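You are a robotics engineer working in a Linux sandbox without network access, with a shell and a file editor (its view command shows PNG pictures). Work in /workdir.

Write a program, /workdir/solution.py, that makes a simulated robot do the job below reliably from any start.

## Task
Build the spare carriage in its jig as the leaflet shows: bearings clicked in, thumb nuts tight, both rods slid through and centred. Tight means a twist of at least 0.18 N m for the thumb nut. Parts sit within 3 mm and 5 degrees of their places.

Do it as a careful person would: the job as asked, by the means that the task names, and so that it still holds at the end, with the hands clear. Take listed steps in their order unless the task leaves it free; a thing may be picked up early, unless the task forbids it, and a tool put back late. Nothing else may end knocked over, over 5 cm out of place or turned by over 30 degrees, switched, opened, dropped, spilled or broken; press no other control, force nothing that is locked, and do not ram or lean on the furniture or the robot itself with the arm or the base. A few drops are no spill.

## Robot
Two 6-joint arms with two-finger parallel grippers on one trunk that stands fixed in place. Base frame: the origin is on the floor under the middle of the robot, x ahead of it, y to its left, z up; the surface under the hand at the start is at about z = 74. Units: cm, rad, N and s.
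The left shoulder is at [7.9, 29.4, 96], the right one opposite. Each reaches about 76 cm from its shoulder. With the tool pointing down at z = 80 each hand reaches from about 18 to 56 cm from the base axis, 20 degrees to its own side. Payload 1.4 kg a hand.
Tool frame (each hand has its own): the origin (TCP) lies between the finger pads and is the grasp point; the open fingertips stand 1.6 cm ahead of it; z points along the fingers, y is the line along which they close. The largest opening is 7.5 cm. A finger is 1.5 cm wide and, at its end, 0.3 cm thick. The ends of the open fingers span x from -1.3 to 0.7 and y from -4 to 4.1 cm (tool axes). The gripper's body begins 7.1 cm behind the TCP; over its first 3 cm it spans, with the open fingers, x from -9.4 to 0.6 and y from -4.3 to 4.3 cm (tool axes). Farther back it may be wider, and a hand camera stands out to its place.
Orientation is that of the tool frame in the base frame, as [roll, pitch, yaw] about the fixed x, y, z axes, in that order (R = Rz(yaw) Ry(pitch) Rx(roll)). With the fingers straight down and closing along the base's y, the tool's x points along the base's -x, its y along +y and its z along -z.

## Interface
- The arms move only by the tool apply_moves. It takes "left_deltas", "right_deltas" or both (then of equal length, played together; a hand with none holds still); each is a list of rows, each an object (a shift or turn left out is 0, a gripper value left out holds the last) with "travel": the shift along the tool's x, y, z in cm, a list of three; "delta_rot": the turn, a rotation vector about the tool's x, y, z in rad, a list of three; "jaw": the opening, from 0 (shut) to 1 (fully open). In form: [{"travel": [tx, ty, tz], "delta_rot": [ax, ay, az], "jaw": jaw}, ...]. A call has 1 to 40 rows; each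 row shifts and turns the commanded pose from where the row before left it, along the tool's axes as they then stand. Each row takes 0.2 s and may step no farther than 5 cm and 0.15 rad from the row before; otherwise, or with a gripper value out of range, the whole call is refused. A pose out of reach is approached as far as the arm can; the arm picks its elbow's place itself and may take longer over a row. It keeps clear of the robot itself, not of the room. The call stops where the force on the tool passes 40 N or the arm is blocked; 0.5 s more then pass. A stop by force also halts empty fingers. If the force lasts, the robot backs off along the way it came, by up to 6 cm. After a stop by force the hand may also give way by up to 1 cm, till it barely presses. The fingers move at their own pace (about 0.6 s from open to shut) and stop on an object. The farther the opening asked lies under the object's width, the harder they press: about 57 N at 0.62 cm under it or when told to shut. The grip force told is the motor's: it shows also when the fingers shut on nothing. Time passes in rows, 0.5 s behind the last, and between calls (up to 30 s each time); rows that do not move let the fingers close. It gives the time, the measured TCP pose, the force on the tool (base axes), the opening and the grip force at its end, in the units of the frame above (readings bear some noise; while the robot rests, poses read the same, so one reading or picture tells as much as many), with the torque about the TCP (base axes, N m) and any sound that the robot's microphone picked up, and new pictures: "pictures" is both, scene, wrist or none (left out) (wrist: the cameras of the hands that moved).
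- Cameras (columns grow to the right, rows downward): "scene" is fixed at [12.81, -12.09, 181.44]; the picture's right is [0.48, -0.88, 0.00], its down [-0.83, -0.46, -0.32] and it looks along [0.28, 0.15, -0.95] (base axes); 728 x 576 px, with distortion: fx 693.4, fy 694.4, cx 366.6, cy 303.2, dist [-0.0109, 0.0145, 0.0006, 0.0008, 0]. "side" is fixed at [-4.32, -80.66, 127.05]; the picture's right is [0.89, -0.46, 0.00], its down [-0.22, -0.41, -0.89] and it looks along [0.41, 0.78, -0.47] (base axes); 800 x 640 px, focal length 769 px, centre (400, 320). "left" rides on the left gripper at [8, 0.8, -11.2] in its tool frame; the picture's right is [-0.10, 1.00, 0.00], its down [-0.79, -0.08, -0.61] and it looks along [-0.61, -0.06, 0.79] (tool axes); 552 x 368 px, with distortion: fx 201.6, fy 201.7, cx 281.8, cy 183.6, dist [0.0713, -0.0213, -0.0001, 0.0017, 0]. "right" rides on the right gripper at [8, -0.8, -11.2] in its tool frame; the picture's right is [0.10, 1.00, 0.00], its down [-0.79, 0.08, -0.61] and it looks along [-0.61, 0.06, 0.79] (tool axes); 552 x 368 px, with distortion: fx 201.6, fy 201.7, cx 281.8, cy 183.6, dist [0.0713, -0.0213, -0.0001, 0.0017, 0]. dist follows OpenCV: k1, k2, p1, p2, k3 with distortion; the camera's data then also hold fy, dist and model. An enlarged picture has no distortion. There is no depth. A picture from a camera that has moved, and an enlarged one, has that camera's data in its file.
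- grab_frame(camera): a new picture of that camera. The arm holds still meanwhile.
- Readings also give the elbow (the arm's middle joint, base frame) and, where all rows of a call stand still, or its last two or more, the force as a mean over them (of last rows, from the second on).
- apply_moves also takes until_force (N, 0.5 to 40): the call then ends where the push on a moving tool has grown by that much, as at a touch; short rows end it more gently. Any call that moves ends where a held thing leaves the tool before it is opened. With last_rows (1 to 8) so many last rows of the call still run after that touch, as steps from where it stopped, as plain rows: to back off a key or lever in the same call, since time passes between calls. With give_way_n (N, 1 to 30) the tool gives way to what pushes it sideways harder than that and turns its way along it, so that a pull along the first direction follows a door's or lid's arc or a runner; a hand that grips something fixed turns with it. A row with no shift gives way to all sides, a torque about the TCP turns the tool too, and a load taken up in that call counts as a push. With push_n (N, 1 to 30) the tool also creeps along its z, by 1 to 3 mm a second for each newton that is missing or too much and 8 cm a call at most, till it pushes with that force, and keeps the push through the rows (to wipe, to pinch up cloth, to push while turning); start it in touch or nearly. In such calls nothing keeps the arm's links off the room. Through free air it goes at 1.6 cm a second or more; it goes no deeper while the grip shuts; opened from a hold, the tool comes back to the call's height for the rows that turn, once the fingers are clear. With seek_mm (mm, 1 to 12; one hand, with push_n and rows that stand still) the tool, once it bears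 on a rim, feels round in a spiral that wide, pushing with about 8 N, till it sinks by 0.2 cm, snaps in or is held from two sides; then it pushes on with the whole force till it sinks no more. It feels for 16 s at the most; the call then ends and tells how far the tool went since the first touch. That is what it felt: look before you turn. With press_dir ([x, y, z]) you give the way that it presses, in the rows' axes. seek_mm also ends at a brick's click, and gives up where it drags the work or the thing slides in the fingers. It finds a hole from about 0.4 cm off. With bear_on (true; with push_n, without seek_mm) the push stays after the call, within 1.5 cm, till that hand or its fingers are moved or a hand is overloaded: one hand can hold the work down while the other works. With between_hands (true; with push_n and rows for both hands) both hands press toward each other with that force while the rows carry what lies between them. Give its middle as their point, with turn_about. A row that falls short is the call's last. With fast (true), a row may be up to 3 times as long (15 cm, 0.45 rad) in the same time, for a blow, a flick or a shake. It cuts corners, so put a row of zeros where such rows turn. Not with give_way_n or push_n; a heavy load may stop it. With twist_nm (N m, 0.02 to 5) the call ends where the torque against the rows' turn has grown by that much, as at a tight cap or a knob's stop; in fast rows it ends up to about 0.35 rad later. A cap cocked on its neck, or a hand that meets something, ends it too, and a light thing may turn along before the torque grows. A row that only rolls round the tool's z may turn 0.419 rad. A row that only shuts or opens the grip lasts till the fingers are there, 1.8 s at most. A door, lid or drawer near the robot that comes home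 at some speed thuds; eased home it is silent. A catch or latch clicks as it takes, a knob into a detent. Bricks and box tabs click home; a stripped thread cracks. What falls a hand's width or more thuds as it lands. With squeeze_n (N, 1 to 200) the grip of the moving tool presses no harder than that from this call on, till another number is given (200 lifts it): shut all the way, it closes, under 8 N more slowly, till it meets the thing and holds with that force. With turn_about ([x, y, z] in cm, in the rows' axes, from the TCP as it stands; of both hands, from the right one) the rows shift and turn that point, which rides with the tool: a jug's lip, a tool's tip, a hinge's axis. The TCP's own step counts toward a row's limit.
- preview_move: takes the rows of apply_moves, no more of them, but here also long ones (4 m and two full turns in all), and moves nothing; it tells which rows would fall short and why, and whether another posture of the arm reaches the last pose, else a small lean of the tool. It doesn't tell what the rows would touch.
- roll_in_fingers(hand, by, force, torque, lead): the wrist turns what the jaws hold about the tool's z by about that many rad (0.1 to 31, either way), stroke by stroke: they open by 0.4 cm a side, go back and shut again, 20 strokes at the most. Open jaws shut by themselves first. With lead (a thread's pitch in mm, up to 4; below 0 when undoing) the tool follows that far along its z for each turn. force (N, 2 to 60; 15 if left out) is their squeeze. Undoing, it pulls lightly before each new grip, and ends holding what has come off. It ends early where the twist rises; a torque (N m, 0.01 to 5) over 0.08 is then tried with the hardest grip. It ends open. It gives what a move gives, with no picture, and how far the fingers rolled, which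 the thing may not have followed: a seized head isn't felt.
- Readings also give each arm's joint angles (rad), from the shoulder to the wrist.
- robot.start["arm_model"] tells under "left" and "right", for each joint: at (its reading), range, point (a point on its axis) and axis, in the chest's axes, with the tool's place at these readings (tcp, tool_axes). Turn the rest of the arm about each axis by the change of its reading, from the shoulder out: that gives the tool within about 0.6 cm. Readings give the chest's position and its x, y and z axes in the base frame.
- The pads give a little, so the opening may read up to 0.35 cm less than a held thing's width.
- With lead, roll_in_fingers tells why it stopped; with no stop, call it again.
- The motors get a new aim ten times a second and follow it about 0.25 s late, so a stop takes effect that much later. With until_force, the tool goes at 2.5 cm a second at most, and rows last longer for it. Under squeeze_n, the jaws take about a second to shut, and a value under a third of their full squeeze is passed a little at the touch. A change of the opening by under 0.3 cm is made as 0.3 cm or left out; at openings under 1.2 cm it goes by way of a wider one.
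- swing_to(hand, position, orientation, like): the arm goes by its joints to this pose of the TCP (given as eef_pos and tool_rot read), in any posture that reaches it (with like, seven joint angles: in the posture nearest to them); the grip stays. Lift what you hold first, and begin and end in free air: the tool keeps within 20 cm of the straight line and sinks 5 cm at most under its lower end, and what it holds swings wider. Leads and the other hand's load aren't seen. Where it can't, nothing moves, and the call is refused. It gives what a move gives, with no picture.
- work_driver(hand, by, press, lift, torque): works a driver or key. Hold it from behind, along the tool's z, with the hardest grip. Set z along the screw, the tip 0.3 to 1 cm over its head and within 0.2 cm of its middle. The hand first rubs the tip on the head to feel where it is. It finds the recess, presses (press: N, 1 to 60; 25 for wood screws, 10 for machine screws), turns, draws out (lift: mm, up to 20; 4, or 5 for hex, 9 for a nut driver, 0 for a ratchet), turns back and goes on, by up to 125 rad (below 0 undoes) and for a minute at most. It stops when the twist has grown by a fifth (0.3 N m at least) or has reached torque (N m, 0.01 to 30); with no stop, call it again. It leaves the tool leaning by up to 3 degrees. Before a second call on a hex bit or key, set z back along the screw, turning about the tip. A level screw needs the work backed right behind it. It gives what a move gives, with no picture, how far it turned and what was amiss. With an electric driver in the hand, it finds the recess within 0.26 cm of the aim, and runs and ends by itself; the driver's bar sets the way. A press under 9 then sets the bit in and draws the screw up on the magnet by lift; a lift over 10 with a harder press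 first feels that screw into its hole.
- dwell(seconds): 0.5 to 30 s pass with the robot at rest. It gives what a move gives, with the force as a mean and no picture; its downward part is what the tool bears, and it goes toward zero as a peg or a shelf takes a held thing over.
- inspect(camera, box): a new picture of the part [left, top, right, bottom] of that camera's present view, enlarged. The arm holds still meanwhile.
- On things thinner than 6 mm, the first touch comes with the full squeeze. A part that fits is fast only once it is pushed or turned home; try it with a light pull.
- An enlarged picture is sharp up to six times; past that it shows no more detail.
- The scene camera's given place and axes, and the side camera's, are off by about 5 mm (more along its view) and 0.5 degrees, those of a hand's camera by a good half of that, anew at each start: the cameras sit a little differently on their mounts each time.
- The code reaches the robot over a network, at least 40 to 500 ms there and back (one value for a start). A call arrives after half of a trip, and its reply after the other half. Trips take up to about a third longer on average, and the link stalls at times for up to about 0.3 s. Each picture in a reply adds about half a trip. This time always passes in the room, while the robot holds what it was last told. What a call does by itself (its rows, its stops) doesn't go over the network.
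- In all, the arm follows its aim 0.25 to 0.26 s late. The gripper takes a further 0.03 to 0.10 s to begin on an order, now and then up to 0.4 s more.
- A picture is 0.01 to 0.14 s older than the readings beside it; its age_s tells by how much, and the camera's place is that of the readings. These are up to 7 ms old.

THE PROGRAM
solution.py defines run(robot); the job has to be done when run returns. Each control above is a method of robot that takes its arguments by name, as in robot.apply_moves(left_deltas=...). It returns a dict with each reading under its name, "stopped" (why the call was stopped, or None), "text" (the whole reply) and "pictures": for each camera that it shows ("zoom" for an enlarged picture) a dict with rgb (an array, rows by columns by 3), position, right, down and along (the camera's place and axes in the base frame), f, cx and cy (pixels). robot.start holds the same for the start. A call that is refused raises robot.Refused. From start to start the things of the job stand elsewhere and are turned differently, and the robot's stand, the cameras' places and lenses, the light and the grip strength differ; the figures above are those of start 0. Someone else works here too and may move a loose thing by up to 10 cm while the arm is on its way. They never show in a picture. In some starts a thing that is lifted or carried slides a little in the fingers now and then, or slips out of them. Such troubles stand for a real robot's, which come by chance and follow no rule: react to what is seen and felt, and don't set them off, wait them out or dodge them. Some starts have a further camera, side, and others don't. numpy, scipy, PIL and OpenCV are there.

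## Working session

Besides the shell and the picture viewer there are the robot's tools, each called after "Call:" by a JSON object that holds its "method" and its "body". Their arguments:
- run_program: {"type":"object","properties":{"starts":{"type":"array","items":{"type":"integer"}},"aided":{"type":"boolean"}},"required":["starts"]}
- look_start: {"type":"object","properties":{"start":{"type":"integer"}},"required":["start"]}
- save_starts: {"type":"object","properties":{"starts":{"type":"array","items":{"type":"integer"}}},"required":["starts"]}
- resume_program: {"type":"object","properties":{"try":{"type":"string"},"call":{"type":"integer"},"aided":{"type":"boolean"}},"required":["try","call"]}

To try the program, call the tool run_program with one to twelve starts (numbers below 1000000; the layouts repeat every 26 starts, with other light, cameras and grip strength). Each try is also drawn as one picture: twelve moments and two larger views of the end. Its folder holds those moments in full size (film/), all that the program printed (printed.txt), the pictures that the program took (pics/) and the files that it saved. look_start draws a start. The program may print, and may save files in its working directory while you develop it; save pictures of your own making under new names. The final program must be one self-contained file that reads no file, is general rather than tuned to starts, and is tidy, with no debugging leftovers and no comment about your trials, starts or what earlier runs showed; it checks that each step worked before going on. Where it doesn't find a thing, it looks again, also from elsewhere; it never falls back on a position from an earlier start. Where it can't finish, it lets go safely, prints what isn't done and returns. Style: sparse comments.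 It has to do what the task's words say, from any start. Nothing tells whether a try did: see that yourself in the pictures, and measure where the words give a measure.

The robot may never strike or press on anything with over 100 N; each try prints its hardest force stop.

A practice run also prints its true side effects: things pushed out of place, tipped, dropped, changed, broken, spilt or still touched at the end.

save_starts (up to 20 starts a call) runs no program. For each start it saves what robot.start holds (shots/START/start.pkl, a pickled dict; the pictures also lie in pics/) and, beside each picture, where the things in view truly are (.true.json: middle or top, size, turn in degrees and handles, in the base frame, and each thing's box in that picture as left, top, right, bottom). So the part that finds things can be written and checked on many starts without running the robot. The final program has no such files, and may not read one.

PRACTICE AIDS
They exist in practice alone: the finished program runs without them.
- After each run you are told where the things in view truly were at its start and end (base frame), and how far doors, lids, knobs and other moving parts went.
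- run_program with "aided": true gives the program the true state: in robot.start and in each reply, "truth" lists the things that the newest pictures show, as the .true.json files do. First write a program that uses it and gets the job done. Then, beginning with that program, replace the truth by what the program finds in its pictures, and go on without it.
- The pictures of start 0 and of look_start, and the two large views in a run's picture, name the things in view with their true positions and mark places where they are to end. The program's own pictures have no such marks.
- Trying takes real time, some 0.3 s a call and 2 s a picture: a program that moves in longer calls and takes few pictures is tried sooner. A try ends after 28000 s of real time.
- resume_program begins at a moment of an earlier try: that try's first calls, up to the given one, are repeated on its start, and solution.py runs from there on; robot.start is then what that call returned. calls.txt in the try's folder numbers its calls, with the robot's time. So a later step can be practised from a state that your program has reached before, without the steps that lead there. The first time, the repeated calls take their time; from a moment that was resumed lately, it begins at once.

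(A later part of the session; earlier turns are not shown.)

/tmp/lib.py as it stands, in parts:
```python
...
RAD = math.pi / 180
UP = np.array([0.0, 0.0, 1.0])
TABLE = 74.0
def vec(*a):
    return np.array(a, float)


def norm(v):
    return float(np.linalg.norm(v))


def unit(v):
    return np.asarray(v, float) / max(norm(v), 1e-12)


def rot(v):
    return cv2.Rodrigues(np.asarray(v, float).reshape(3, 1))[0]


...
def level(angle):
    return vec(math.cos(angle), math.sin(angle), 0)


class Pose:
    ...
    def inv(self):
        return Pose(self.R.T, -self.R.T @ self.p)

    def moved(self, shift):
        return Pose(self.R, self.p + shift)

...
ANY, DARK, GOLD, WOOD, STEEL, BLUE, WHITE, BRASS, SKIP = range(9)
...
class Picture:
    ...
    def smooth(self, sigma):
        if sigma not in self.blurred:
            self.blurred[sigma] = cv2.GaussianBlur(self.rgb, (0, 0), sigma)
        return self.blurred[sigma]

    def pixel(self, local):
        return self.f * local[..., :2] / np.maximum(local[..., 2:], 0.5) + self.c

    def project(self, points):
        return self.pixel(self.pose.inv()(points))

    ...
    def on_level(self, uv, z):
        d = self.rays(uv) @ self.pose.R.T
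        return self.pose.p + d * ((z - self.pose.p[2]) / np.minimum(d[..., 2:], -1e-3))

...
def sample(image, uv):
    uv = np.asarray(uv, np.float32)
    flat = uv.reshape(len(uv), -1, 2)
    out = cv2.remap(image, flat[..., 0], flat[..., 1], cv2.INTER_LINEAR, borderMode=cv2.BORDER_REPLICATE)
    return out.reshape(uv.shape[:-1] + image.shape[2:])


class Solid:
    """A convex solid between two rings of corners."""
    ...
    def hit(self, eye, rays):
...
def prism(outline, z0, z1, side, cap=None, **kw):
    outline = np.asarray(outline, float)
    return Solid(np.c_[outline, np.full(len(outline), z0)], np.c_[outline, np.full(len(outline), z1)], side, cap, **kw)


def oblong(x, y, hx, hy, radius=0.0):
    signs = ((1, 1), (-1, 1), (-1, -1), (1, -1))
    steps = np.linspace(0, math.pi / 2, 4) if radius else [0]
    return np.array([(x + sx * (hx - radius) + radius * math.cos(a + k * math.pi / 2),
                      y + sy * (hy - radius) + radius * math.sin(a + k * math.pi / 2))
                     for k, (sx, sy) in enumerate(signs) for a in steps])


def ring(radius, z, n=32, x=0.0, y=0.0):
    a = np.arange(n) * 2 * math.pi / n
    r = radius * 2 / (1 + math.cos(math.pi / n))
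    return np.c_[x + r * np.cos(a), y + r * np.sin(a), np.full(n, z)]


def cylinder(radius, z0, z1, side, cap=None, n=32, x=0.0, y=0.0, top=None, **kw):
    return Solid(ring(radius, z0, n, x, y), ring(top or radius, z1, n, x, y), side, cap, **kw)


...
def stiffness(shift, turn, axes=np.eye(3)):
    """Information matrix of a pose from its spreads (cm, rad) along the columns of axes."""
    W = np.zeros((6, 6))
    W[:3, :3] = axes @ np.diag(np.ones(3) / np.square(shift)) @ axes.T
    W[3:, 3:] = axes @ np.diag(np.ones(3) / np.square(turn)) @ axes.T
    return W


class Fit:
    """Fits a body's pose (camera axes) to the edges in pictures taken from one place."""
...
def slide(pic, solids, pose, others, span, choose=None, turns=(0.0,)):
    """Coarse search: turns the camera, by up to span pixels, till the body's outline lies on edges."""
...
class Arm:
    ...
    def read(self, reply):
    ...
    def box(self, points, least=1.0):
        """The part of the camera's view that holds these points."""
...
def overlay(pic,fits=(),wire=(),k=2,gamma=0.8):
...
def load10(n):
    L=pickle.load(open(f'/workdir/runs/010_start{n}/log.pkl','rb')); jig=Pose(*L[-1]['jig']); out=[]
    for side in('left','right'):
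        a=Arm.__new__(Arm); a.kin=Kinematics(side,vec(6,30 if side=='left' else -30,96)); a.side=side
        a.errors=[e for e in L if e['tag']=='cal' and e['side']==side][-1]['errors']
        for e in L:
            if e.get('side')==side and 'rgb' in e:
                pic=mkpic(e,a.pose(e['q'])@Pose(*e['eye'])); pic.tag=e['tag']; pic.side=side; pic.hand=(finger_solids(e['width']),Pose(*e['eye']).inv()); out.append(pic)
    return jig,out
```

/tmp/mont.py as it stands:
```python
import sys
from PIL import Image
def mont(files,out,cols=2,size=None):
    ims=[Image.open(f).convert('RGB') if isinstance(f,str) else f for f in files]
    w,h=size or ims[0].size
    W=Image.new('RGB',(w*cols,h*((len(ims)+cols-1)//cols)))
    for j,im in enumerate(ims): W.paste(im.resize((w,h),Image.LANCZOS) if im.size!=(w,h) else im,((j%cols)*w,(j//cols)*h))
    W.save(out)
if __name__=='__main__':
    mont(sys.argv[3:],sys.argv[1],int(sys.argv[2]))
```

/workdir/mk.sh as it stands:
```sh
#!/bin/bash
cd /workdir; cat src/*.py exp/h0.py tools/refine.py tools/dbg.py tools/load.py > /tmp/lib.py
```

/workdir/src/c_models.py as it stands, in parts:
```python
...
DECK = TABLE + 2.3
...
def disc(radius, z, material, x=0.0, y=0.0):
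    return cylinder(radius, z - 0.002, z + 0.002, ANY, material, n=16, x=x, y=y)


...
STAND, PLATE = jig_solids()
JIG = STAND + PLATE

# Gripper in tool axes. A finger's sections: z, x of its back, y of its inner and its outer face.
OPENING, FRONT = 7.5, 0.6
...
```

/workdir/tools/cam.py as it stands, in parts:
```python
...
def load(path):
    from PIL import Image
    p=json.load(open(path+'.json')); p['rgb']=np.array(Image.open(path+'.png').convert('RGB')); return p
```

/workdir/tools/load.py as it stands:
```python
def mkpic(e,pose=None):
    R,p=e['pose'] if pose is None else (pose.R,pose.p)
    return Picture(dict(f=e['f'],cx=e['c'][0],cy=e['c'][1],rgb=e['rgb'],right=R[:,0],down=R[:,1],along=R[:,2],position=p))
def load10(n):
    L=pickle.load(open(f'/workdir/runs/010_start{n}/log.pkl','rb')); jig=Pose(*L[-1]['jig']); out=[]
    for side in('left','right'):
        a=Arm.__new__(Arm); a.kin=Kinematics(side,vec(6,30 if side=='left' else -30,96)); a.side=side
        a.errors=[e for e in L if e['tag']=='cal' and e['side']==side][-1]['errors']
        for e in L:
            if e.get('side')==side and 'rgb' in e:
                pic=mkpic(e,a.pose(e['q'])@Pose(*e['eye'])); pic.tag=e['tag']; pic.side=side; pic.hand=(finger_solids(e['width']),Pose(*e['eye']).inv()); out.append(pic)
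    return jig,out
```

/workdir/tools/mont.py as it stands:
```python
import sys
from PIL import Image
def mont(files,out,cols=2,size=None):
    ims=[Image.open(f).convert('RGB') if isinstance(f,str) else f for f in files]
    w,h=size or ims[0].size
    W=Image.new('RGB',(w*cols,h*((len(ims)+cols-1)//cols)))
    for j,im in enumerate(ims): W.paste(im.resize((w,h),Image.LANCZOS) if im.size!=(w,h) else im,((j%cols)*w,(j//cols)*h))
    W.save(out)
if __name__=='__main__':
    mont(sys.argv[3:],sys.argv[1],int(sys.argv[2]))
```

View /workdir/pics/m.png

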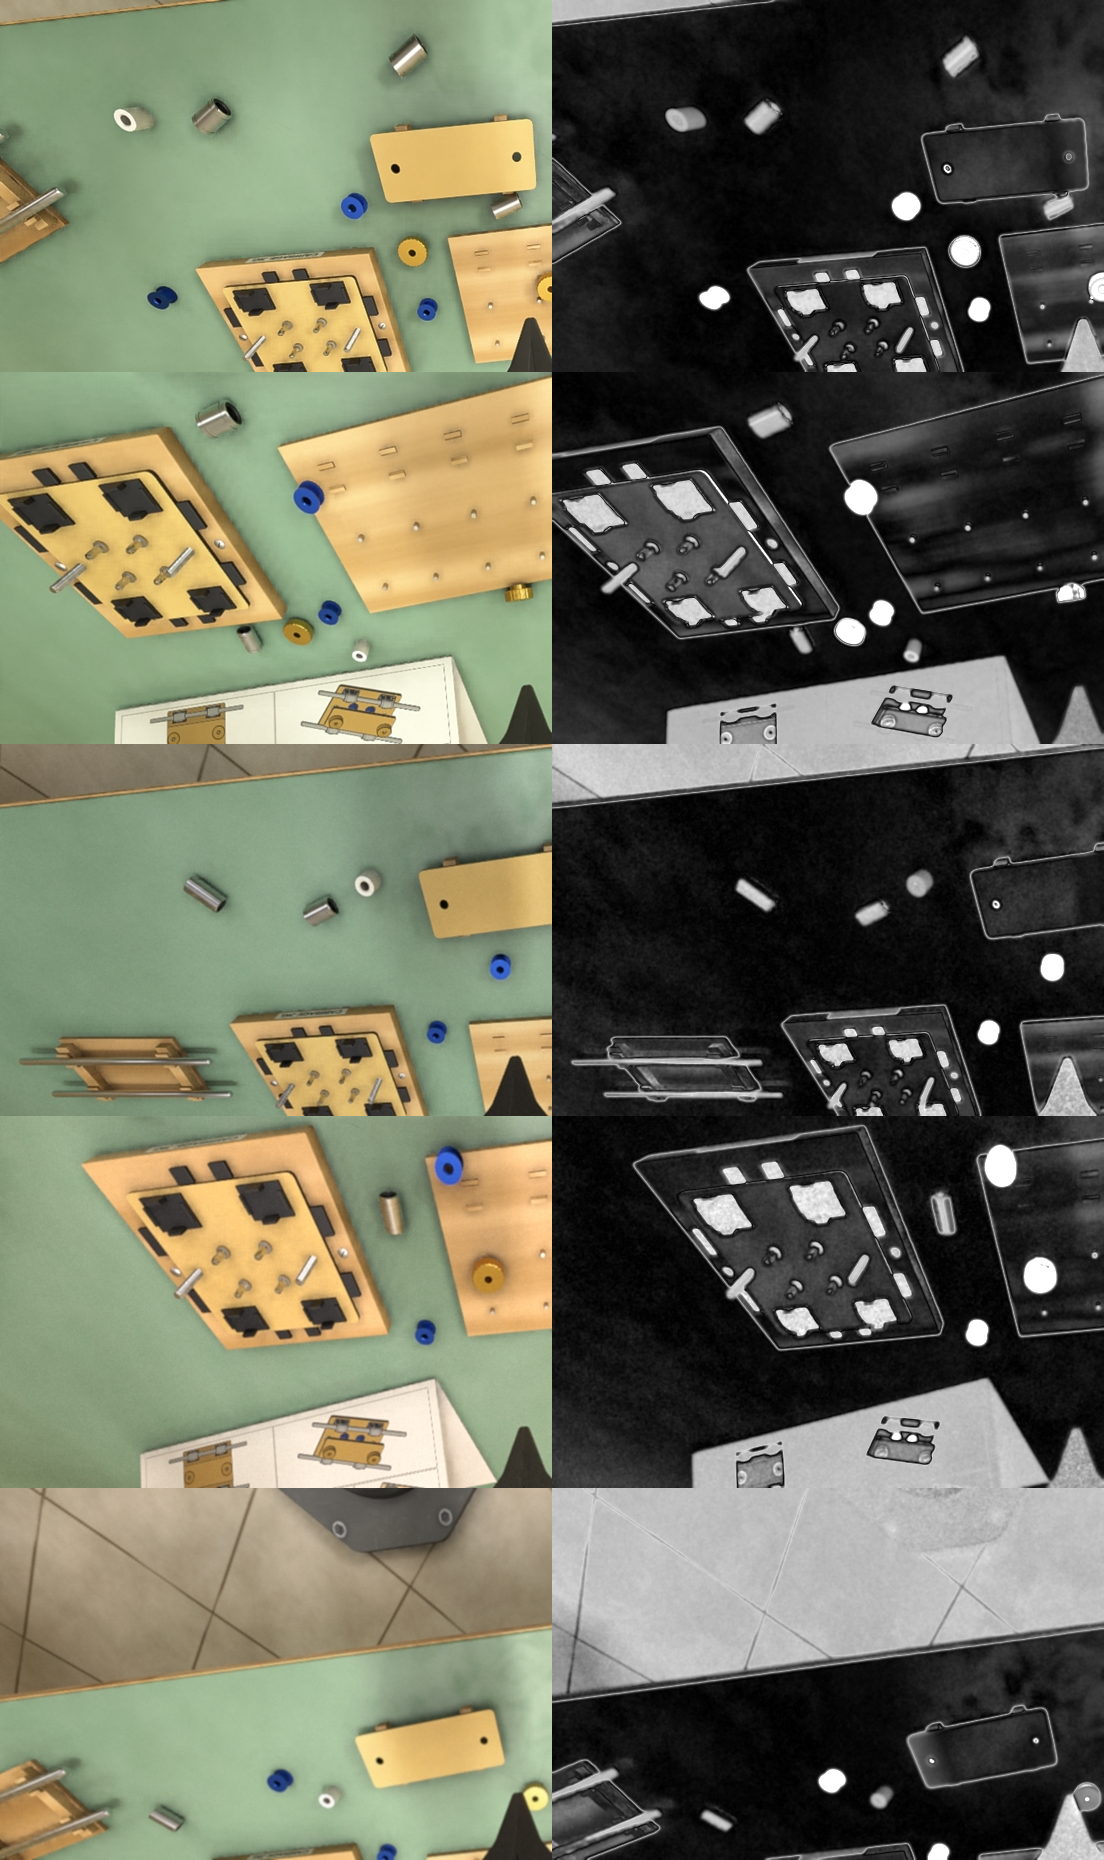

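```bash
cd /workdir; python - <<'E'
s=open('src/c_models.py').read()
i=s.index('# Gripper in tool axes')
new='''
class Kind:
    """A shape; a round part has its axis along z."""

    def __init__(self, name, solids, radius=0.0, half=0.0):
        self.name, self.solids, self.radius, self.half = name, solids, radius, half
        points = []
        for s in solids:
            step = max(0.22, np.ptp(s.corners, axis=0).max() / 45)
            points += [np.linspace(a, b, 2 + int(norm(b - a) / step)) for a, b in s.corners[s.edges[:, :2]]]
        points = np.vstack(points)
        self.points = points[np.unique(np.round(points / 0.17), axis=0, return_index=True)[1]]
        self.slabs = [s for s in solids if np.sort(np.ptp(s.corners, axis=0))[1] > 2]

    def extent(self, axis):
        """How far the part reaches below its middle."""
        return self.half * abs(axis[2]) + self.radius * math.hypot(axis[0], axis[1])


class Thing:
    def __init__(self, kind, pose, merit=0.0):
        self.kind, self.pose, self.merit = kind, pose, merit
        self.mounted = False


def bored(name, solids, radius, half, hole):
    return Kind(name, solids + [disc(hole, z, DARK) for z in (half, -half)], radius, half)


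def blocks(name, material, *boxes):
    return Kind(name, [prism(oblong(*box[:4]), *box[4:], material) for box in boxes])


BEARING = bored("bearing", [cylinder(0.75, -1.2, 1.2, STEEL)], 0.75, 1.2, 0.57)
IDLER = bored("idler", [cylinder(0.9, 0.55, 0.7, BLUE), cylinder(0.65, -0.55, 0.55, BLUE),
                        cylinder(0.9, -0.7, -0.55, BLUE)], 0.9, 0.7, 0.3)
SPACER = bored("spacer", [cylinder(0.7, -1, 1, WHITE)], 0.7, 1.0, 0.33)
NUT = bored("nut", [cylinder(1.3, -0.25, 0.65, BRASS, creased=True), cylinder(0.7, -0.65, -0.25, BRASS)], 1.3, 0.65, 0.3)
ROD = Kind("rod", [cylinder(0.4, -10, 10, STEEL, n=16)], 0.4, 10.0)
COVER = Kind("cover", [prism(oblong(0, 0, 2.5, 6.2, 0.5), -0.25, 0.25, DARK, GOLD)]
             + [disc(0.33, 0.25, DARK, y=y) for y in (4.8, -4.8)])
WANTED = {BEARING: 4, IDLER: 4, SPACER: 2, NUT: 2}
CARRIAGE, HOLDER = Kind("carriage", PLATE), Kind("jig", STAND)
BOARD = blocks("parts board", WOOD, (0, 0, 7, 10, 0, 0.8),
               *[(x, y, hx, hy, 0.8, top) for y in (-7.2, -2.4, 2.4, 7.2)
                 for x, hx, hy, top in ((4.7, 0.2, 0.2, 1.4), (0.1, 0.2, 0.2, 1.4),
                                        (-3.5, 0.15, 0.6, 1.15), (-5.3, 0.15, 0.6, 1.15))])
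ROD_REST = blocks("rod rest", WOOD, (0, 0, 4, 6, 0, 0.6), *[(0, y, 3.3, 0.6, 0.6, 1.6) for y in (5, -5)],
                  *[(x, y, 0.15, 0.6, 1.6, 2) for y in (5, -5) for x in (-2.8, -1.6, 1.6, 2.8)])
COVER_REST = blocks("cover rest", WOOD, (0, 0, 2.2, 4.5, 0, 0.5), *[(0, y, 2.9, 0.55, 0, 1.4) for y in (3.7, -3.7)])
LEAFLET = Kind("leaflet", [Solid(*[[(0, y, 0), (17, y, 25.5), (19, y, 0)] for y in (-21.3, 21.3)], WHITE)])

'''
open('src/c_models.py','w').write(s[:i]+new+s[i:])
E
cat > src/e_find.py <<'E'


# ---------------------------------------------------------------- finding things

CELL = 0.25
AREA = (14, -66, 96, 62)


def ramp(x, low, high):
    return np.clip((x - low) / (high - low), 0, 1)


def grid(z, cell=CELL, area=AREA):
    x, y = np.meshgrid(np.arange(area[0], area[2], cell), np.arange(area[1], area[3], cell), indexing="ij")
    return np.stack([x, y, np.full_like(x, z)], -1)


def look_up(pic, image, points):
    """The image's values at these points, and which of them the picture shows."""
    uv = pic.project(points)
    seen = pic.inside(uv, 1) & (pic.pose.inv()(points)[..., 2] > 3)
    return sample(image, uv), seen & (sample(shade(pic, [pic.hand], 0.3), uv) < 0.5)


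def shade(pic, scene, margin=0.0):
    """The part of the picture that these solids (with poses in the camera's axes) cover."""
    mask = np.zeros((pic.h, pic.w), np.uint8)
    for solids, pose in scene:
        for s in solids:
            local = pose(s.corners)
            if local[:, 2].max() > 2:
                hull = cv2.convexHull(np.round(pic.pixel(local)).astype(np.int32))
                cv2.fillConvexPoly(mask, hull, 1)
                width = round(2 * margin * pic.f / max(local[:, 2].mean(), 6))
                if width > 1:
                    cv2.polylines(mask, [hull], True, 1, width)
    return mask.astype(np.float32)


def chroma(rgb):
    light = np.log(rgb + 8)
    return np.stack([light[..., 0] - light[..., 1], light[..., 2] - light[..., 1]], -1)


def off_table(pic):
    """Each pixel's hue, as a difference from the table's."""
    hue = chroma(pic.smooth(max(0.8, pic.f / 700)))
    tint, few = pic.tint, hue[::4, ::4].reshape(-1, 2)
    for reach in (0.16, 0.08):
        near = np.linalg.norm(few - tint, axis=1) < reach
        if near.mean() > 0.15:
            tint = np.median(few[near], 0)
    return hue - tint.astype(np.float32)


def colours(pic):
    """How far each pixel looks like the green table, like wood or gold, and like paper."""
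    red, blue = np.moveaxis(off_table(pic), -1, 0)
    green = ramp(np.hypot(red, 0.7 * blue), 0.16, 0.09)
    warm = ramp(red, 0.18, 0.28) * ramp(blue - red, -0.2, -0.35)
    paper = ramp(red, 0.07, 0.13) * ramp(blue - red, -0.3, -0.2) * ramp(pic.smooth(0.8)[..., 1], 80, 120)
    return np.stack([green, warm, paper], -1).astype(np.float32)


def mosaic(pics, z):
    """The colours on one level as seen from above, each place from its best view."""
    points, total, weights = grid(z), 0.0, 1e-30
    for pic in pics:
        view, seen = look_up(pic, colours(pic), points)
        ray = points - pic.pose.p
        weight = seen * (pic.f * np.abs(ray[..., 2]) / np.linalg.norm(ray, axis=-1) ** 3) ** 6
        total, weights = total + view * weight[..., None], weights + weight
    return (total / weights[..., None]).astype(np.float32), points


def within(x, y, hx, hy):
    return (np.abs(x) < hx) & (np.abs(y) < hy)


def match(contrast, points, inside, around, yaws, size):
    """Where and how turned a shape stands out best from its surroundings."""
    u, v = np.meshgrid(*[np.arange(-size, size + 0.01, CELL)] * 2, indexing="ij")
    found = []
    for yaw in yaws:
        x, y = (u * math.cos(a) + v * math.sin(a) for a in (yaw, yaw + math.pi / 2))
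        a, b = inside(x, y), around(x, y) & ~inside(x, y)
        score = cv2.filter2D(contrast, -1, (a / a.sum() - b / b.sum()).astype(np.float32), borderType=cv2.BORDER_CONSTANT)
        i = np.unravel_index(score.argmax(), score.shape)
        found.append((score[i] / 2, Pose(rot(yaw * UP), points[i])))
    return max(found, key=lambda f: f[0])


def find_slab(pics, z, hx, hy, taken):
    """Searches for a wooden or golden oblong away from the things already found."""
    view, points = mosaic(pics, z)
    contrast = view[..., 1] - view[..., 0]
    for thing in taken:
        local, size = thing.pose.inv()(points), np.abs(thing.kind.points).max(0)
        contrast[within(local[..., 0], local[..., 1], size[0] + 0.3, size[1] + 0.3)] = -0.3
    return match(contrast, points, lambda x, y: within(x, y, hx, hy), lambda x, y: within(x, y, hx + 1.5, hy + 1.5),
                 np.arange(-90, 90, 3) * RAD, math.ceil(math.hypot(hx, hy)) + 2)


def find_leaflet(pics):
    view, points = mosaic(pics, TABLE)
    return match(view[..., 2] - view[..., 0], points, lambda x, y: within(x - 0.6, y, 0.6, 21),
                 lambda x, y: within(x + 0.4, y, 1.6, 23), np.arange(-45, 45, 1.5) * RAD, 24)


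def find_table(pics):
    """The outline of the table's top, as far as it was seen."""
    view, points = mosaic(pics, TABLE)
    green = cv2.morphologyEx((view[..., 0] > 0.5).astype(np.uint8), cv2.MORPH_OPEN, np.ones((5, 5)))
    labels, n = ndimage.label(green)
    large = np.flatnonzero(np.bincount(labels.ravel(), minlength=n + 1)[1:] > 1500) + 1
    hull = cv2.convexHull(points[np.isin(labels, large)][:, :2].astype(np.float32))
    return prism(cv2.approxPolyDP(hull, 0.4, True)[:, 0], TABLE - 1, TABLE, ANY)


def inset(table, points):
    """How far these points lie inside the table's outline."""
    return np.min(table.offsets[:-2] - points @ table.normals[:-2].T, -1)


def find_jig(pic):
    """Searches a picture for four dark clips on a yellow plate; gives the best fit."""
    cell = 0.4
    points = grid(DECK + 0.3, cell)
    warm, seen = look_up(pic, colours(pic)[..., 1], points)
    u, v = np.meshgrid(*[np.arange(-24, 25) * cell] * 2, indexing="ij")
    found = []
    for yaw in np.arange(-90, 90, 10) * RAD:
        for scale in (0.88, 1.0, 1.13):
            x, y = (np.abs(u * math.cos(a) + v * math.sin(a)) / scale for a in (yaw, yaw + math.pi / 2))
            clips = within(x - 4.2, y - 3.6, 1.0, 1.4)
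            plate = within(x, y, 7, 7.5) & ~within(x - 4.2, y - 3.6, 1.5, 2.0)
            score = cv2.filter2D(warm * seen, -1, (plate / plate.sum() - clips / clips.sum()).astype(np.float32))
            i = np.unravel_index(score.argmax(), score.shape)
            found.append((score[i], yaw, scale, vec(*points[i][:2], DECK)))
    fits = []
    for _, yaw, scale, place in sorted(found, key=lambda f: -f[0])[:6]:
        pose = pic.pose.inv() @ Pose(rot(yaw * UP), place)
        pose = slide(pic, JIG, Pose(pose.R, pose.p / scale), [pic.hand], 12, turns=np.arange(-2, 3) * 0.04)
        fits.append(Fit([pic], JIG, pose, stiffness(3, 0.08), [pic.hand], reaches=(10, 7, 4, 2.5)))
    return max(fits, key=lambda fit: fit.support * min(fit.count, 150))


def about(axis):
    """Axes whose z is this direction."""
    x = unit(np.cross(axis, UP)) if abs(axis[2]) < 0.999 else vec(1, 0, 0)
    return np.stack([unit(np.cross(np.cross(axis, x), axis)), unit(np.cross(axis, x)), axis], 1)


def attitudes(kind):
    """The directions in which a loose part's axis may point."""
    rings = [(0, 1), (28, 6), (58, 10)] + ([(90, 12), (180, 1)] if kind is NUT else [(90, 24)])
    return [math.cos(tilt * RAD) * UP + math.sin(tilt * RAD) * level(2 * math.pi * k / n)
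            for tilt, n in rings for k in range(n // 2 if n == 24 else n)]


class PartFinder:
    """Finds small parts in one picture by their hue, and fits their outlines."""

    def __init__(self, pic, things, table, doubt=0.5):
        self.pic, self.things, self.table = pic, things, table
        seen = lambda kinds: [(t.kind.solids, pic.pose.inv() @ t.pose) for t in things if t.kind in kinds]
        self.hue = off_table(pic)
        wood = shade(pic, seen([BOARD, HOLDER, COVER, COVER_REST, ROD_REST]), doubt) > 0
        warm = wood & (colours(pic)[..., 1] > 0.8)
        tint = np.median(self.hue[warm], 0) if warm.sum() > 400 else vec(0.34, -0.23)
        distance = np.linalg.norm(self.hue, axis=2)
        distance[wood] = np.minimum(distance, np.linalg.norm(self.hue - tint, axis=2) - 0.04)[wood]
        mounted = [(t.kind.solids, pic.pose.inv() @ t.pose) for t in things if t.mounted]
        dark = [([s for s in solids if s.material[-1] != WOOD and s.material[-1] != GOLD], pose)
                for solids, pose in seen([CARRIAGE, HOLDER, ROD, LEAFLET])]
        self.hidden = np.maximum(shade(pic, dark + mounted, doubt), shade(pic, [pic.hand], 0.25))
        self.odd = (ramp(distance, 0.06, 0.15) * (1 - self.hidden)).astype(np.float32)
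        self.others = [pic.hand] + seen([BOARD, HOLDER, COVER])

    def floor(self, point):
        """The height of what a part at this place rests on."""
        tops = [TABLE]
        for t in self.things:
            if t.kind in (BOARD, HOLDER, CARRIAGE, COVER, ROD_REST):
                slab, local = t.kind.solids[0].corners, t.pose.inv()(point)
                if within(local[0], local[1], *slab[:, :2].max(0)):
                    tops.append(t.pose.p[2] + slab[:, 2].max())
        return max(tops)

    def seeds(self):
        points = grid(TABLE + 1)
        odd, seen = look_up(self.pic, self.odd, points)
        odd = cv2.GaussianBlur(odd * seen * (inset(self.table, points) > -0.5), (0, 0), 0.45 / CELL)
        peaks = (odd > 0.3) & (odd == cv2.dilate(odd, np.ones((9, 9))))
        found = []
        for point in points[peaks][np.argsort(-odd[peaks])]:
            if inset(self.table, point) > 0.3 and all(norm(point - p) > 1.3 for p in found):
                found.append(point)
        return found

    def kinds(self, uv, scale):
        """The kinds of part that have the hue seen here."""
        around = uv + 0.5 * scale * np.stack(np.meshgrid(*[np.linspace(-1, 1, 7)] * 2), -1)
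        odd = sample(self.odd, around) > 0.5
        if odd.sum() < 6:
            return []
        red, blue = np.median(sample(self.hue, around)[odd], 0)
        if blue - red > 0.45:
            return [IDLER]
        return [NUT] if blue < -0.45 else [NUT, BEARING, SPACER]

    def outlines(self, kind, uv, scale):
        """Poses at which this kind's silhouette covers the odd pixels, the best first."""
        pic, k, m = self.pic, scale / 12, 48
        around = uv + k * np.stack(np.meshgrid(*[np.arange(-m, m + 1)] * 2), -1)
        known = (1 - sample(self.hidden, around)) * pic.inside(around)
        odd = (sample(self.odd, around) * known + 0.3 * (1 - known)).astype(np.float32)
        floor, found = self.floor(pic.on_level(uv, TABLE + 1.3)), []
        for axis in attitudes(kind):
            z = floor + kind.extent(axis)
            pose, mask = Pose(about(axis), pic.on_level(uv, z)), np.zeros((69, 69), np.uint8)
            for s in kind.solids[:-2]:
                px = (pic.project(pose(s.corners)) - uv) / k + 34
                cv2.fillConvexPoly(mask, cv2.convexHull(np.round(px * 8).astype(np.int32)), 1, shift=3)
            rim = cv2.dilate(mask, np.ones((9, 9))) - mask
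            score = cv2.matchTemplate(odd, (mask / mask.sum() - rim / rim.sum()).astype(np.float32), cv2.TM_CCORR)
            v, u = np.unravel_index(score.argmax(), score.shape)
            usual = abs(axis[2]) < 0.1 if kind is BEARING else axis[2] > 0.99
            found.append((score[v, u] + 0.04 * usual, Pose(pose.R, pic.on_level(uv + k * vec(u - 14, v - 14), z))))
        return sorted(found, key=lambda f: -f[0])

    def brightness(self, kind, pose):
        """The part's darker tones against the table's or the wood's around it."""
        scene, light = [(kind.solids, pose)], self.pic.smooth(0.8)[..., 1]
        inside, near = shade(self.pic, scene) > 0, shade(self.pic, scene, 1.5) > 0
        inside, near = inside & (self.hidden < 0.5), near & ~inside & (self.odd < 0.3) & (self.hidden < 0.5)
        return np.percentile(light[inside], 35) / np.percentile(light[near], 70) if inside.any() and near.any() else 0.0

    def part_at(self, point, tries=2):
        pic, uv = self.pic, self.pic.project(point)
        scale, found = pic.f / pic.pose.inv()(point)[2], []
        for kind in self.kinds(uv, scale):
            for score, pose in self.outlines(kind, uv, scale)[:tries]:
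                if score > 0.4:
                    pose = pic.pose.inv() @ pose
                    firm = stiffness(vec(0.5, 0.5, 0.3), 0.15, pic.pose.R.T)
                    fit = Fit([pic], kind.solids, pose, firm, self.others, spacing=max(1.5, scale / 12),
                              reaches=(max(3, 0.3 * scale), max(2.5, 0.12 * scale), 2.5))
                    bright = self.brightness(kind, fit.pose)
                    thing = Thing(kind, pic.pose @ fit.pose, score + fit.support * min(1, fit.count / 40))
                    thing.info = (score, fit.support, fit.count, bright); thing.fit = fit  #DBG
                    found.append(thing)
        return max(found, key=lambda t: t.merit, default=None)
E
python - <<'E'
s=open('/workdir/tools/load.py').read()
s=s.replace("pic.tag=e['tag'];","pic.tint=vec(-.16,-.2); pic.tag=e['tag'];")
open('/workdir/tools/load.py','w').write(s)
E
./mk.sh; cat > /tmp/t.py <<'E'
exec(open('/tmp/lib.py').read())
import sys; sys.path.insert(0,'tools')
from mont import mont; from PIL import Image
from lay import things as truth
NAME={'belt idler':'idler','spacer':'spacer','linear bearing':'bearing','thumb nut':'nut'}
for n in map(int,sys.argv[1:]):
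    jig,pics=load10(n); pics=[p for p in pics if p.tag in('near','far','jig')]
    t0=time.time(); T=[Thing(HOLDER,jig),Thing(CARRIAGE,jig)]
    flat=lambda P:Pose(P.R,vec(*P.p[:2],TABLE))
    s,P=find_slab(pics,74.8,7,10,T); T.append(Thing(BOARD,flat(P)))
    s,P=find_slab(pics,75.9,2.5,6.2,T); T+=[Thing(COVER,P.moved(-.25*UP)),Thing(COVER_REST,flat(P))]
    s,P=find_slab(pics,74.8,4,6,T); T+=[Thing(ROD_REST,flat(P))]+[Thing(ROD,flat(P)@Pose(about(vec(0,1,0)),[x,0,2])) for x in(2.2,-2.2)]
    s,P=find_leaflet(pics); T.append(Thing(LEAFLET,P)); table=find_table(pics)
    tr=[t for t in truth(n) if t['name'] in NAME]; hit=set()
    for i,p in enumerate(pics):
        if p.side=='right': continue
        F=PartFinder(p,T,table,0.8)
        for sd in F.seeds():
            th=F.part_at(sd)
            if th is None: continue
            j=min(range(len(tr)),key=lambda j:norm(th.pose.p[:2]-tr[j]['centre'][:2])); d=norm(th.pose.p[:2]-tr[j]['centre'][:2])
            ok=d<3 and NAME[tr[j]['name']]==th.kind.name
            if ok: hit.add(j)
            if not ok or th.kind in(BEARING,SPACER): print(n,i,'ok ' if ok else 'BAD',th.kind.name,NAME[tr[j]['name']],'%.1f'%d,th.pose.p.round(1),'tilt %.0f'%(math.acos(abs(th.pose.R[2,2]))/RAD),np.round(th.info,2))
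    print(n,'missed',[(tr[j]['name'],tr[j]['centre']) for j in range(len(tr)) if j not in hit],'%.1f s'%(time.time()-t0))
E
python /tmp/t.py 1040 1044 1045 1046
```

```text
1040 0 ok  bearing bearing 0.4 [43.8  0.8 74.6] tilt 87 [ 0.79  0.94 62.    0.67]
1040 0 ok  bearing bearing 0.2 [ 35.6 -14.7  74.7] tilt 88 [ 0.58  0.98 88.    0.55]
1040 0 BAD nut bearing 0.3 [29.8 -3.9 75.4] tilt 88 [  0.68   0.86 115.     0.5 ]
1040 1 ok  bearing bearing 0.6 [41.9 30.2 74.7] tilt 90 [ 0.69  0.88 58.    0.64]
1040 2 BAD bearing spacer 0.2 [ 58.2 -12.3  75.4] tilt 17 [ 0.82  0.78 82.    0.82]
1040 2 ok  spacer spacer 0.7 [63.  12.  74.9] tilt 2 [ 0.85  0.73 67.    0.79]
1040 missed [('spacer', [58.0, -12.4, 75.0]), ('linear bearing', [29.8, -4.2, 74.7])] 4.4 s
1044 0 ok  bearing bearing 1.6 [39.3 21.7 74.7] tilt 90 [ 0.75  0.77 44.    0.51]
1044 0 ok  spacer spacer 1.6 [29.6 -5.  74.9] tilt 5 [  0.89   0.88 102.     0.92]
1044 0 ok  bearing bearing 2.0 [28.5 16.3 74.5] tilt 88 [ 0.79  0.74 82.    0.71]
1044 0 ok  bearing bearing 1.7 [30.2  0.7 74.7] tilt 87 [ 0.7   0.9  97.    0.67]
1044 1 ok  bearing bearing 1.6 [39.3 21.8 74.8] tilt 87 [ 0.76  0.71 42.    0.52]
1044 1 BAD nut bearing 1.6 [49.5 34.  76. ] tilt 82 [ 0.62  0.91 66.    0.7 ]
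1044 2 BAD bearing nut 2.7 [48.3 24.  76.2] tilt 25 [ 0.42  0.42 99.    0.88]
1044 3 ok  spacer spacer 2.4 [73.7 32.8 74.9] tilt 4 [ 0.82  0.76 58.    0.88]
1044 3 ok  bearing bearing 2.5 [50.2 34.7 75.5] tilt 87 [ 0.58  0.89 79.    0.83]
1044 3 BAD spacer nut 2.5 [48.  24.9 76. ] tilt 28 [ 0.4   0.67 30.    1.31]
1044 missed [] 4.8 s
1045 0 ok  bearing bearing 1.8 [31.8 18.4 74.7] tilt 88 [  0.81   0.79 109.     0.81]
1045 0 BAD nut bearing 2.5 [36.3 -2.1 75.5] tilt 57 [ 0.72  0.89 62.    0.68]
1045 0 ok  spacer spacer 2.2 [35.5 22.  75. ] tilt 2 [ 0.9   0.9  59.    1.02]
1045 0 ok  bearing bearing 2.5 [45.6  4.5 74.7] tilt 88 [ 0.67  0.88 56.    0.68]
1045 1 ok  spacer spacer 2.2 [35.5 22.  75. ] tilt 2 [ 0.9   0.89 62.    1.03]
1045 2 BAD nut idler 1.9 [63.   1.5 74.7] tilt 1 [  0.92   0.82 101.     0.65]
1045 2 BAD idler idler 3.3 [61.3  5.4 74.6] tilt 3 [ 0.89  0.99 70.    0.33]
1045 2 BAD nut nut 3.4 [60.6 23.7 75.4] tilt 56 [ 0.76  0.96 57.    0.67]
1045 2 BAD spacer spacer 3.5 [65.8  6.8 74.9] tilt 1 [ 0.82  0.76 62.    0.87]
1045 2 BAD bearing nut 2.1 [63.5 -3.9 74.7] tilt 89 [ 0.63  0.95 60.    0.71]
1045 2 ok  bearing bearing 2.8 [45.8  4.8 74.8] tilt 86 [  0.71   0.81 113.     0.71]
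1045 3 BAD nut nut 3.4 [60.5 23.7 75.4] tilt 56 [ 0.76  0.97 58.    0.69]
1045 missed [('belt idler', [61.2, 2.1, 74.7]), ('spacer', [65.7, 3.3, 75.0]), ('linear bearing', [63.0, -7.3, 74.7]), ('linear bearing', [36.4, -4.6, 74.7]), ('thumb nut', [62.8, -2.0, 74.6]), ('thumb nut', [61.3, 20.4, 75.2])] 4.4 s
1046 0 ok  spacer spacer 1.7 [36.2 10.6 74.9] tilt 3 [ 0.9   0.99 70.    0.85]
1046 0 ok  bearing bearing 1.4 [35.7 -2.9 74.5] tilt 89 [ 0.67  0.95 88.    0.64]
1046 0 BAD nut bearing 1.9 [37.8  6.3 75.3] tilt 83 [ 0.68  0.69 71.    0.7 ]
1046 1 ok  bearing bearing 2.0 [44.4 27.1 74.6] tilt 85 [ 0.76  0.92 87.    0.61]
1046 2 BAD nut idler 13.6 [84.1 12.9 74.7] tilt 8 [ 0.43  0.29 65.    1.41]
1046 2 BAD bearing bearing 5.5 [68.7 11.9 74.8] tilt 89 [ 0.43  0.53 59.    1.25]
1046 2 BAD bearing nut 71.5 [ 81.8 -58.5  74.9] tilt 86 [ 0.42  0.44 34.    0.98]
1046 2 BAD nut nut 72.9 [ 89.3 -57.4  75.2] tilt 20 [ 0.42  0.44 39.    1.  ]
1046 2 BAD nut bearing 1.1 [66.2 17.3 75.1] tilt 82 [ 0.7   0.88 75.    0.73]
1046 3 BAD spacer idler 14.9 [85.6 13.2 75. ] tilt 16 [ 0.45  0.5  30.    1.42]
1046 3 ok  spacer spacer 2.8 [67.6 30.4 74.9] tilt 14 [ 0.86  0.84 61.    0.78]
1046 3 BAD nut bearing 1.6 [67.1 17.1 75.2] tilt 82 [ 0.67  0.79 73.    0.72]
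1046 missed [('linear bearing', [36.8, 4.7, 74.7]), ('linear bearing', [65.6, 16.4, 74.7])] 19.5 s
```

```bash
cd /workdir; cat > tools/ev.py <<'E'
from lay import things as truth
NAME={'belt idler':'idler','spacer':'spacer','linear bearing':'bearing','thumb nut':'nut'}
def fixtures(jig,pics):
    T=[Thing(HOLDER,jig),Thing(CARRIAGE,jig)]
    flat=lambda P:Pose(P.R,vec(*P.p[:2],TABLE))
    s,P=find_slab(pics,74.8,7,10,T); T.append(Thing(BOARD,flat(P)))
    s,P=find_slab(pics,75.9,2.5,6.2,T); T+=[Thing(COVER,P.moved(-.25*UP)),Thing(COVER_REST,flat(P))]
    s,P=find_slab(pics,74.8,4,6,T); T+=[Thing(ROD_REST,flat(P))]+[Thing(ROD,flat(P)@Pose(about(vec(0,1,0)),[x,0,2])) for x in(2.2,-2.2)]
    s,P=find_leaflet(pics); T.append(Thing(LEAFLET,P)); return T,find_table(pics)
def align(found,tr):
    A=np.array([t['centre'][:2] for t in tr]); B=np.array([f[:2] for f in found]); C=A.copy()
    for lim in(4,3,2,1.5):
        D=np.linalg.norm(C[:,None]-B,axis=2); j=D.argmin(1); ok=D.min(1)<lim
        a,b=A[ok],B[j[ok]]; u,_,v=np.linalg.svd((b-b.mean(0)).T@(a-a.mean(0))); C=(A-a.mean(0))@(u@v).T+b.mean(0)
    return C
E
cat > /tmp/t.py <<'E'
exec(open('/tmp/lib.py').read())
import sys; sys.path.insert(0,'tools'); exec(open('tools/ev.py').read())
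from mont import mont; from PIL import Image
rows=[];ims={'bearing':[],'spacer':[],'nut':[]}
for n in range(1040,1052):
    jig,pics=load10(n); pics=[p for p in pics if p.tag in('near','far','jig')]
    T,table=fixtures(jig,pics); tr=[t for t in truth(n) if t['name'] in NAME]; got=[]
    for i,p in enumerate(pics):
        if p.side=='right': continue
        F=PartFinder(p,T,table,0.8)
        for sd in F.seeds():
            th=F.part_at(sd)
            if th is not None and th.merit>1.2: got.append((F,th))
    C=align([t.pose.p for _,t in got],tr)
    for F,th in got:
        D=np.linalg.norm(C-th.pose.p[:2],axis=1); name=NAME[tr[D.argmin()]['name']]
        if D.min()>1.6 or name=='idler': continue
        p=F.pic; light=p.smooth(.8)[...,1]; big=shade(p,[(th.kind.solids,p.pose.inv()@th.pose)],1.5)>0
        inside=(shade(p,[(th.kind.solids,p.pose.inv()@th.pose)],.2)>0)&(F.odd>.6); near=big&(F.odd<.2)&(F.hidden<.5)
        ref=np.percentile(np.where(F.hue[...,0]>.2,.85,1)[near]*light[near],70)
        f=np.r_[np.percentile(light[inside],[15,35,50,70,85])/ref,np.median(F.hue[inside],0)]
        rows.append((name,f)); u,v=p.project(th.pose.p).astype(int); r=int(2*p.f/norm(th.pose.p-p.pose.p))
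        ims[name].append(Image.fromarray(p.rgb.astype(np.uint8)).crop((u-r,v-r,u+r,v+r)).resize((64,64)))
for k in ims:
    X=np.array([f for n,f in rows if n==k]); print(k,len(X)); print(np.percentile(X,[0,5,50,95,100],axis=0))
mont(sum(ims.values(),[]),'pics/m.png',16)
E
python /tmp/t.py
```

```text
bearing 60
[[ 0.186  0.463  0.542  0.608  0.655  0.138 -0.056]
 [ 0.428  0.659  0.712  0.772  0.87   0.146 -0.033]
 [ 0.666  0.775  0.842  1.006  1.164  0.186  0.062]
 [ 0.923  1.047  1.166  1.34   1.495  0.217  0.151]
 [ 0.959  1.112  1.248  1.439  1.648  0.24   0.181]]
spacer 29
[[0.632 0.747 0.885 1.077 1.151 0.121 0.051]
 [0.642 0.77  0.892 1.159 1.242 0.126 0.057]
 [0.736 0.874 1.021 1.242 1.331 0.141 0.103]
 [0.881 1.072 1.238 1.429 1.533 0.172 0.133]
 [0.89  1.089 1.26  1.446 1.546 0.224 0.136]]
nut 35
[[ 0.525  0.551  0.557  0.586  0.647  0.132 -0.771]
 [ 0.53   0.644  0.689  0.707  0.754  0.139 -0.701]
 [ 0.616  0.907  0.954  0.973  1.034  0.358 -0.592]
 [ 0.879  1.229  1.366  1.393  1.397  0.42   0.104]
 [ 0.901  1.459  1.489  1.529  1.559  0.457  0.2  ]]
```

View /workdir/pics/m.png

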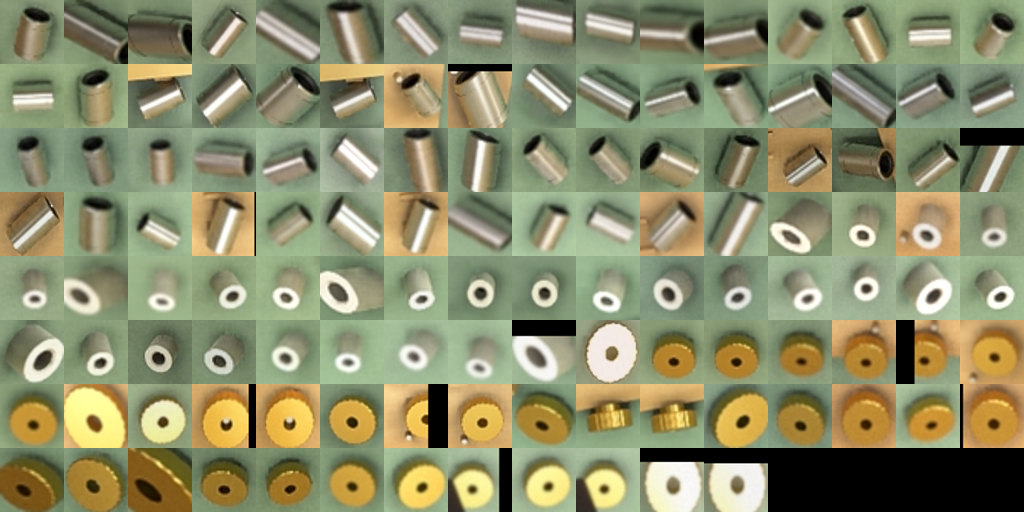

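```bash
cd /workdir; python - <<'E'
s=open('src/e_find.py').read()
i=s.index('    def brightness(')
s=s[:i]+'''    def face(self, kind, pose):
        """Brightness round the bore at the end that faces the camera, against the surroundings."""
        pic, light = self.pic, self.pic.smooth(0.8)[..., 1]
        facing = -unit(pose.p) @ pose.R[:, 2]
        uv = pic.pixel(pose(ring(0.8 if kind is NUT else 0.48, math.copysign(kind.half, facing), 16)))
        uv = uv[pic.inside(uv) & (sample(self.hidden, uv) < 0.5)]
        near = (shade(pic, [(kind.solids, pose)], 1.5) > 0) & (self.odd < 0.2) & (self.hidden < 0.5)
        if abs(facing) < 0.3 or len(uv) < 6 or not near.any():
            return None
        return np.median(sample(light, uv)) / np.percentile((np.where(self.hue[..., 0] > 0.2, 0.85, 1) * light)[near], 70)

    def likeness(self, kind, pose, grey):
        """A bearing's ends are dark, a spacer's bright, and a nut is grey only where it glares."""
        upward = abs((self.pic.pose.R @ pose.R)[2, 2])
        usual = 0.1 * (upward < 0.25 if kind is BEARING else upward > 0.95)
        if not grey:
            return usual
        face = self.face(kind, pose)
        if face is None:
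            return usual + {BEARING: 0.0, SPACER: -0.15, NUT: -0.6}[kind]
        bounds = {BEARING: (1.0, 0.65), SPACER: (0.5 + 0.3 * upward, 0.75 + 0.3 * upward), NUT: (1.0, 1.25)}[kind]
        return usual + 0.6 * ramp(face, *bounds) - 0.55

    def part_at(self, point, tries=2):
        pic, uv = self.pic, self.pic.project(point)
        scale, found = pic.f / pic.pose.inv()(point)[2], []
        kinds = self.kinds(uv, scale)
        for kind in kinds:
            for score, pose in self.outlines(kind, uv, scale)[:tries]:
                if score > 0.4:
                    firm = stiffness(vec(0.5, 0.5, 0.3), 0.15, pic.pose.R.T)
                    fit = Fit([pic], kind.solids, pic.pose.inv() @ pose, firm, self.others, spacing=max(1.5, scale / 12),
                              reaches=(max(3, 0.3 * scale), max(2.5, 0.12 * scale), 2.5))
                    merit = score + fit.support * min(1, fit.count / 40) + self.likeness(kind, fit.pose, len(kinds) > 1)
                    found.append(Thing(kind, pic.pose @ fit.pose, merit))
                    found[-1].info = (score, fit.support, fit.count, merit); found[-1].fit = fit  #DBG
        return max(found, key=lambda t: t.merit, default=None)

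    def parts(self):
        found = [self.part_at(seed) for seed in self.seeds()]
        return distinct([t for t in found if t and t.merit > 1.15])


def distinct(things, apart=1.4):
    """The best of those that stand at one place."""
    kept = []
    for thing in sorted(things, key=lambda t: -t.merit):
        if all(norm((thing.pose.p - t.pose.p)[:2]) > apart for t in kept):
            kept.append(thing)
    return kept
'''
open('src/e_find.py','w').write(s)
E
./mk.sh; cat > /tmp/t.py <<'E'
exec(open('/tmp/lib.py').read())
import sys; sys.path.insert(0,'tools'); exec(open('tools/ev.py').read())
from mont import mont; from PIL import Image
ims=[]; M=[]
for n in range(1040,1052):
    jig,pics=load10(n); pics=[p for p in pics if p.tag in('near','far','jig')]
    T,table=fixtures(jig,pics); tr=[t for t in truth(n) if t['name'] in NAME]; got=[]
    for i,p in enumerate(pics):
        if p.side=='left': got+=[(p,t) for t in PartFinder(p,T,table,0.8).parts()]
    C=align([t.pose.p for _,t in got],tr); hit=set()
    for p,th in got:
        D=np.linalg.norm(C-th.pose.p[:2],axis=1); name=NAME[tr[D.argmin()]['name']]
        if D.min()<1.6 and name==th.kind.name: hit.add(D.argmin()); M.append(th.merit); continue
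        print(n,th.kind.name,name,'%.1f'%D.min(),th.pose.p.round(1),np.round(th.info,2))
        u,v=p.project(th.pose.p).astype(int); r=int(3*p.f/norm(th.pose.p-p.pose.p))
        ims.append(overlay(p,[th.fit],k=3).crop((3*(u-r),3*(v-r),3*(u+r),3*(v+r))).resize((150,150)))
    print(n,'missed',[(tr[j]['name'],tr[j]['centre']) for j in range(len(tr)) if j not in hit])
print(np.percentile(M,[0,2,10,50,90]))
mont(ims,'pics/m.png',8)
E
python /tmp/t.py
```

```text
1040 missed []
1041 missed []
1042 missed []
1043 missed []
1044 missed []
1045 missed []
1046 missed []
1047 missed []
1048 missed [('linear bearing', [24.1, 13.2, 74.7])]
1049 missed []
1050 spacer bearing 0.3 [51.2 29.5 74.7] [ 0.78  0.55 42.    1.38]
1050 missed []
1051 bearing nut 0.3 [49.2 24.1 74.7] [ 0.63  0.63 52.    1.41]
1051 bearing nut 0.3 [49.2 24.1 74.7] [ 0.66  0.63 57.    1.44]
1051 bearing bearing 20.2 [60.8 58.3 74.7] [ 0.45  0.71 45.    1.31]
1051 bearing nut 7.9 [55.7 29.8 74.8] [ 0.44  0.75 55.    1.29]
1051 missed [('belt idler', [78.6, 22.3, 74.7])]
[1.161 1.327 1.578 1.829 1.98 ]
```

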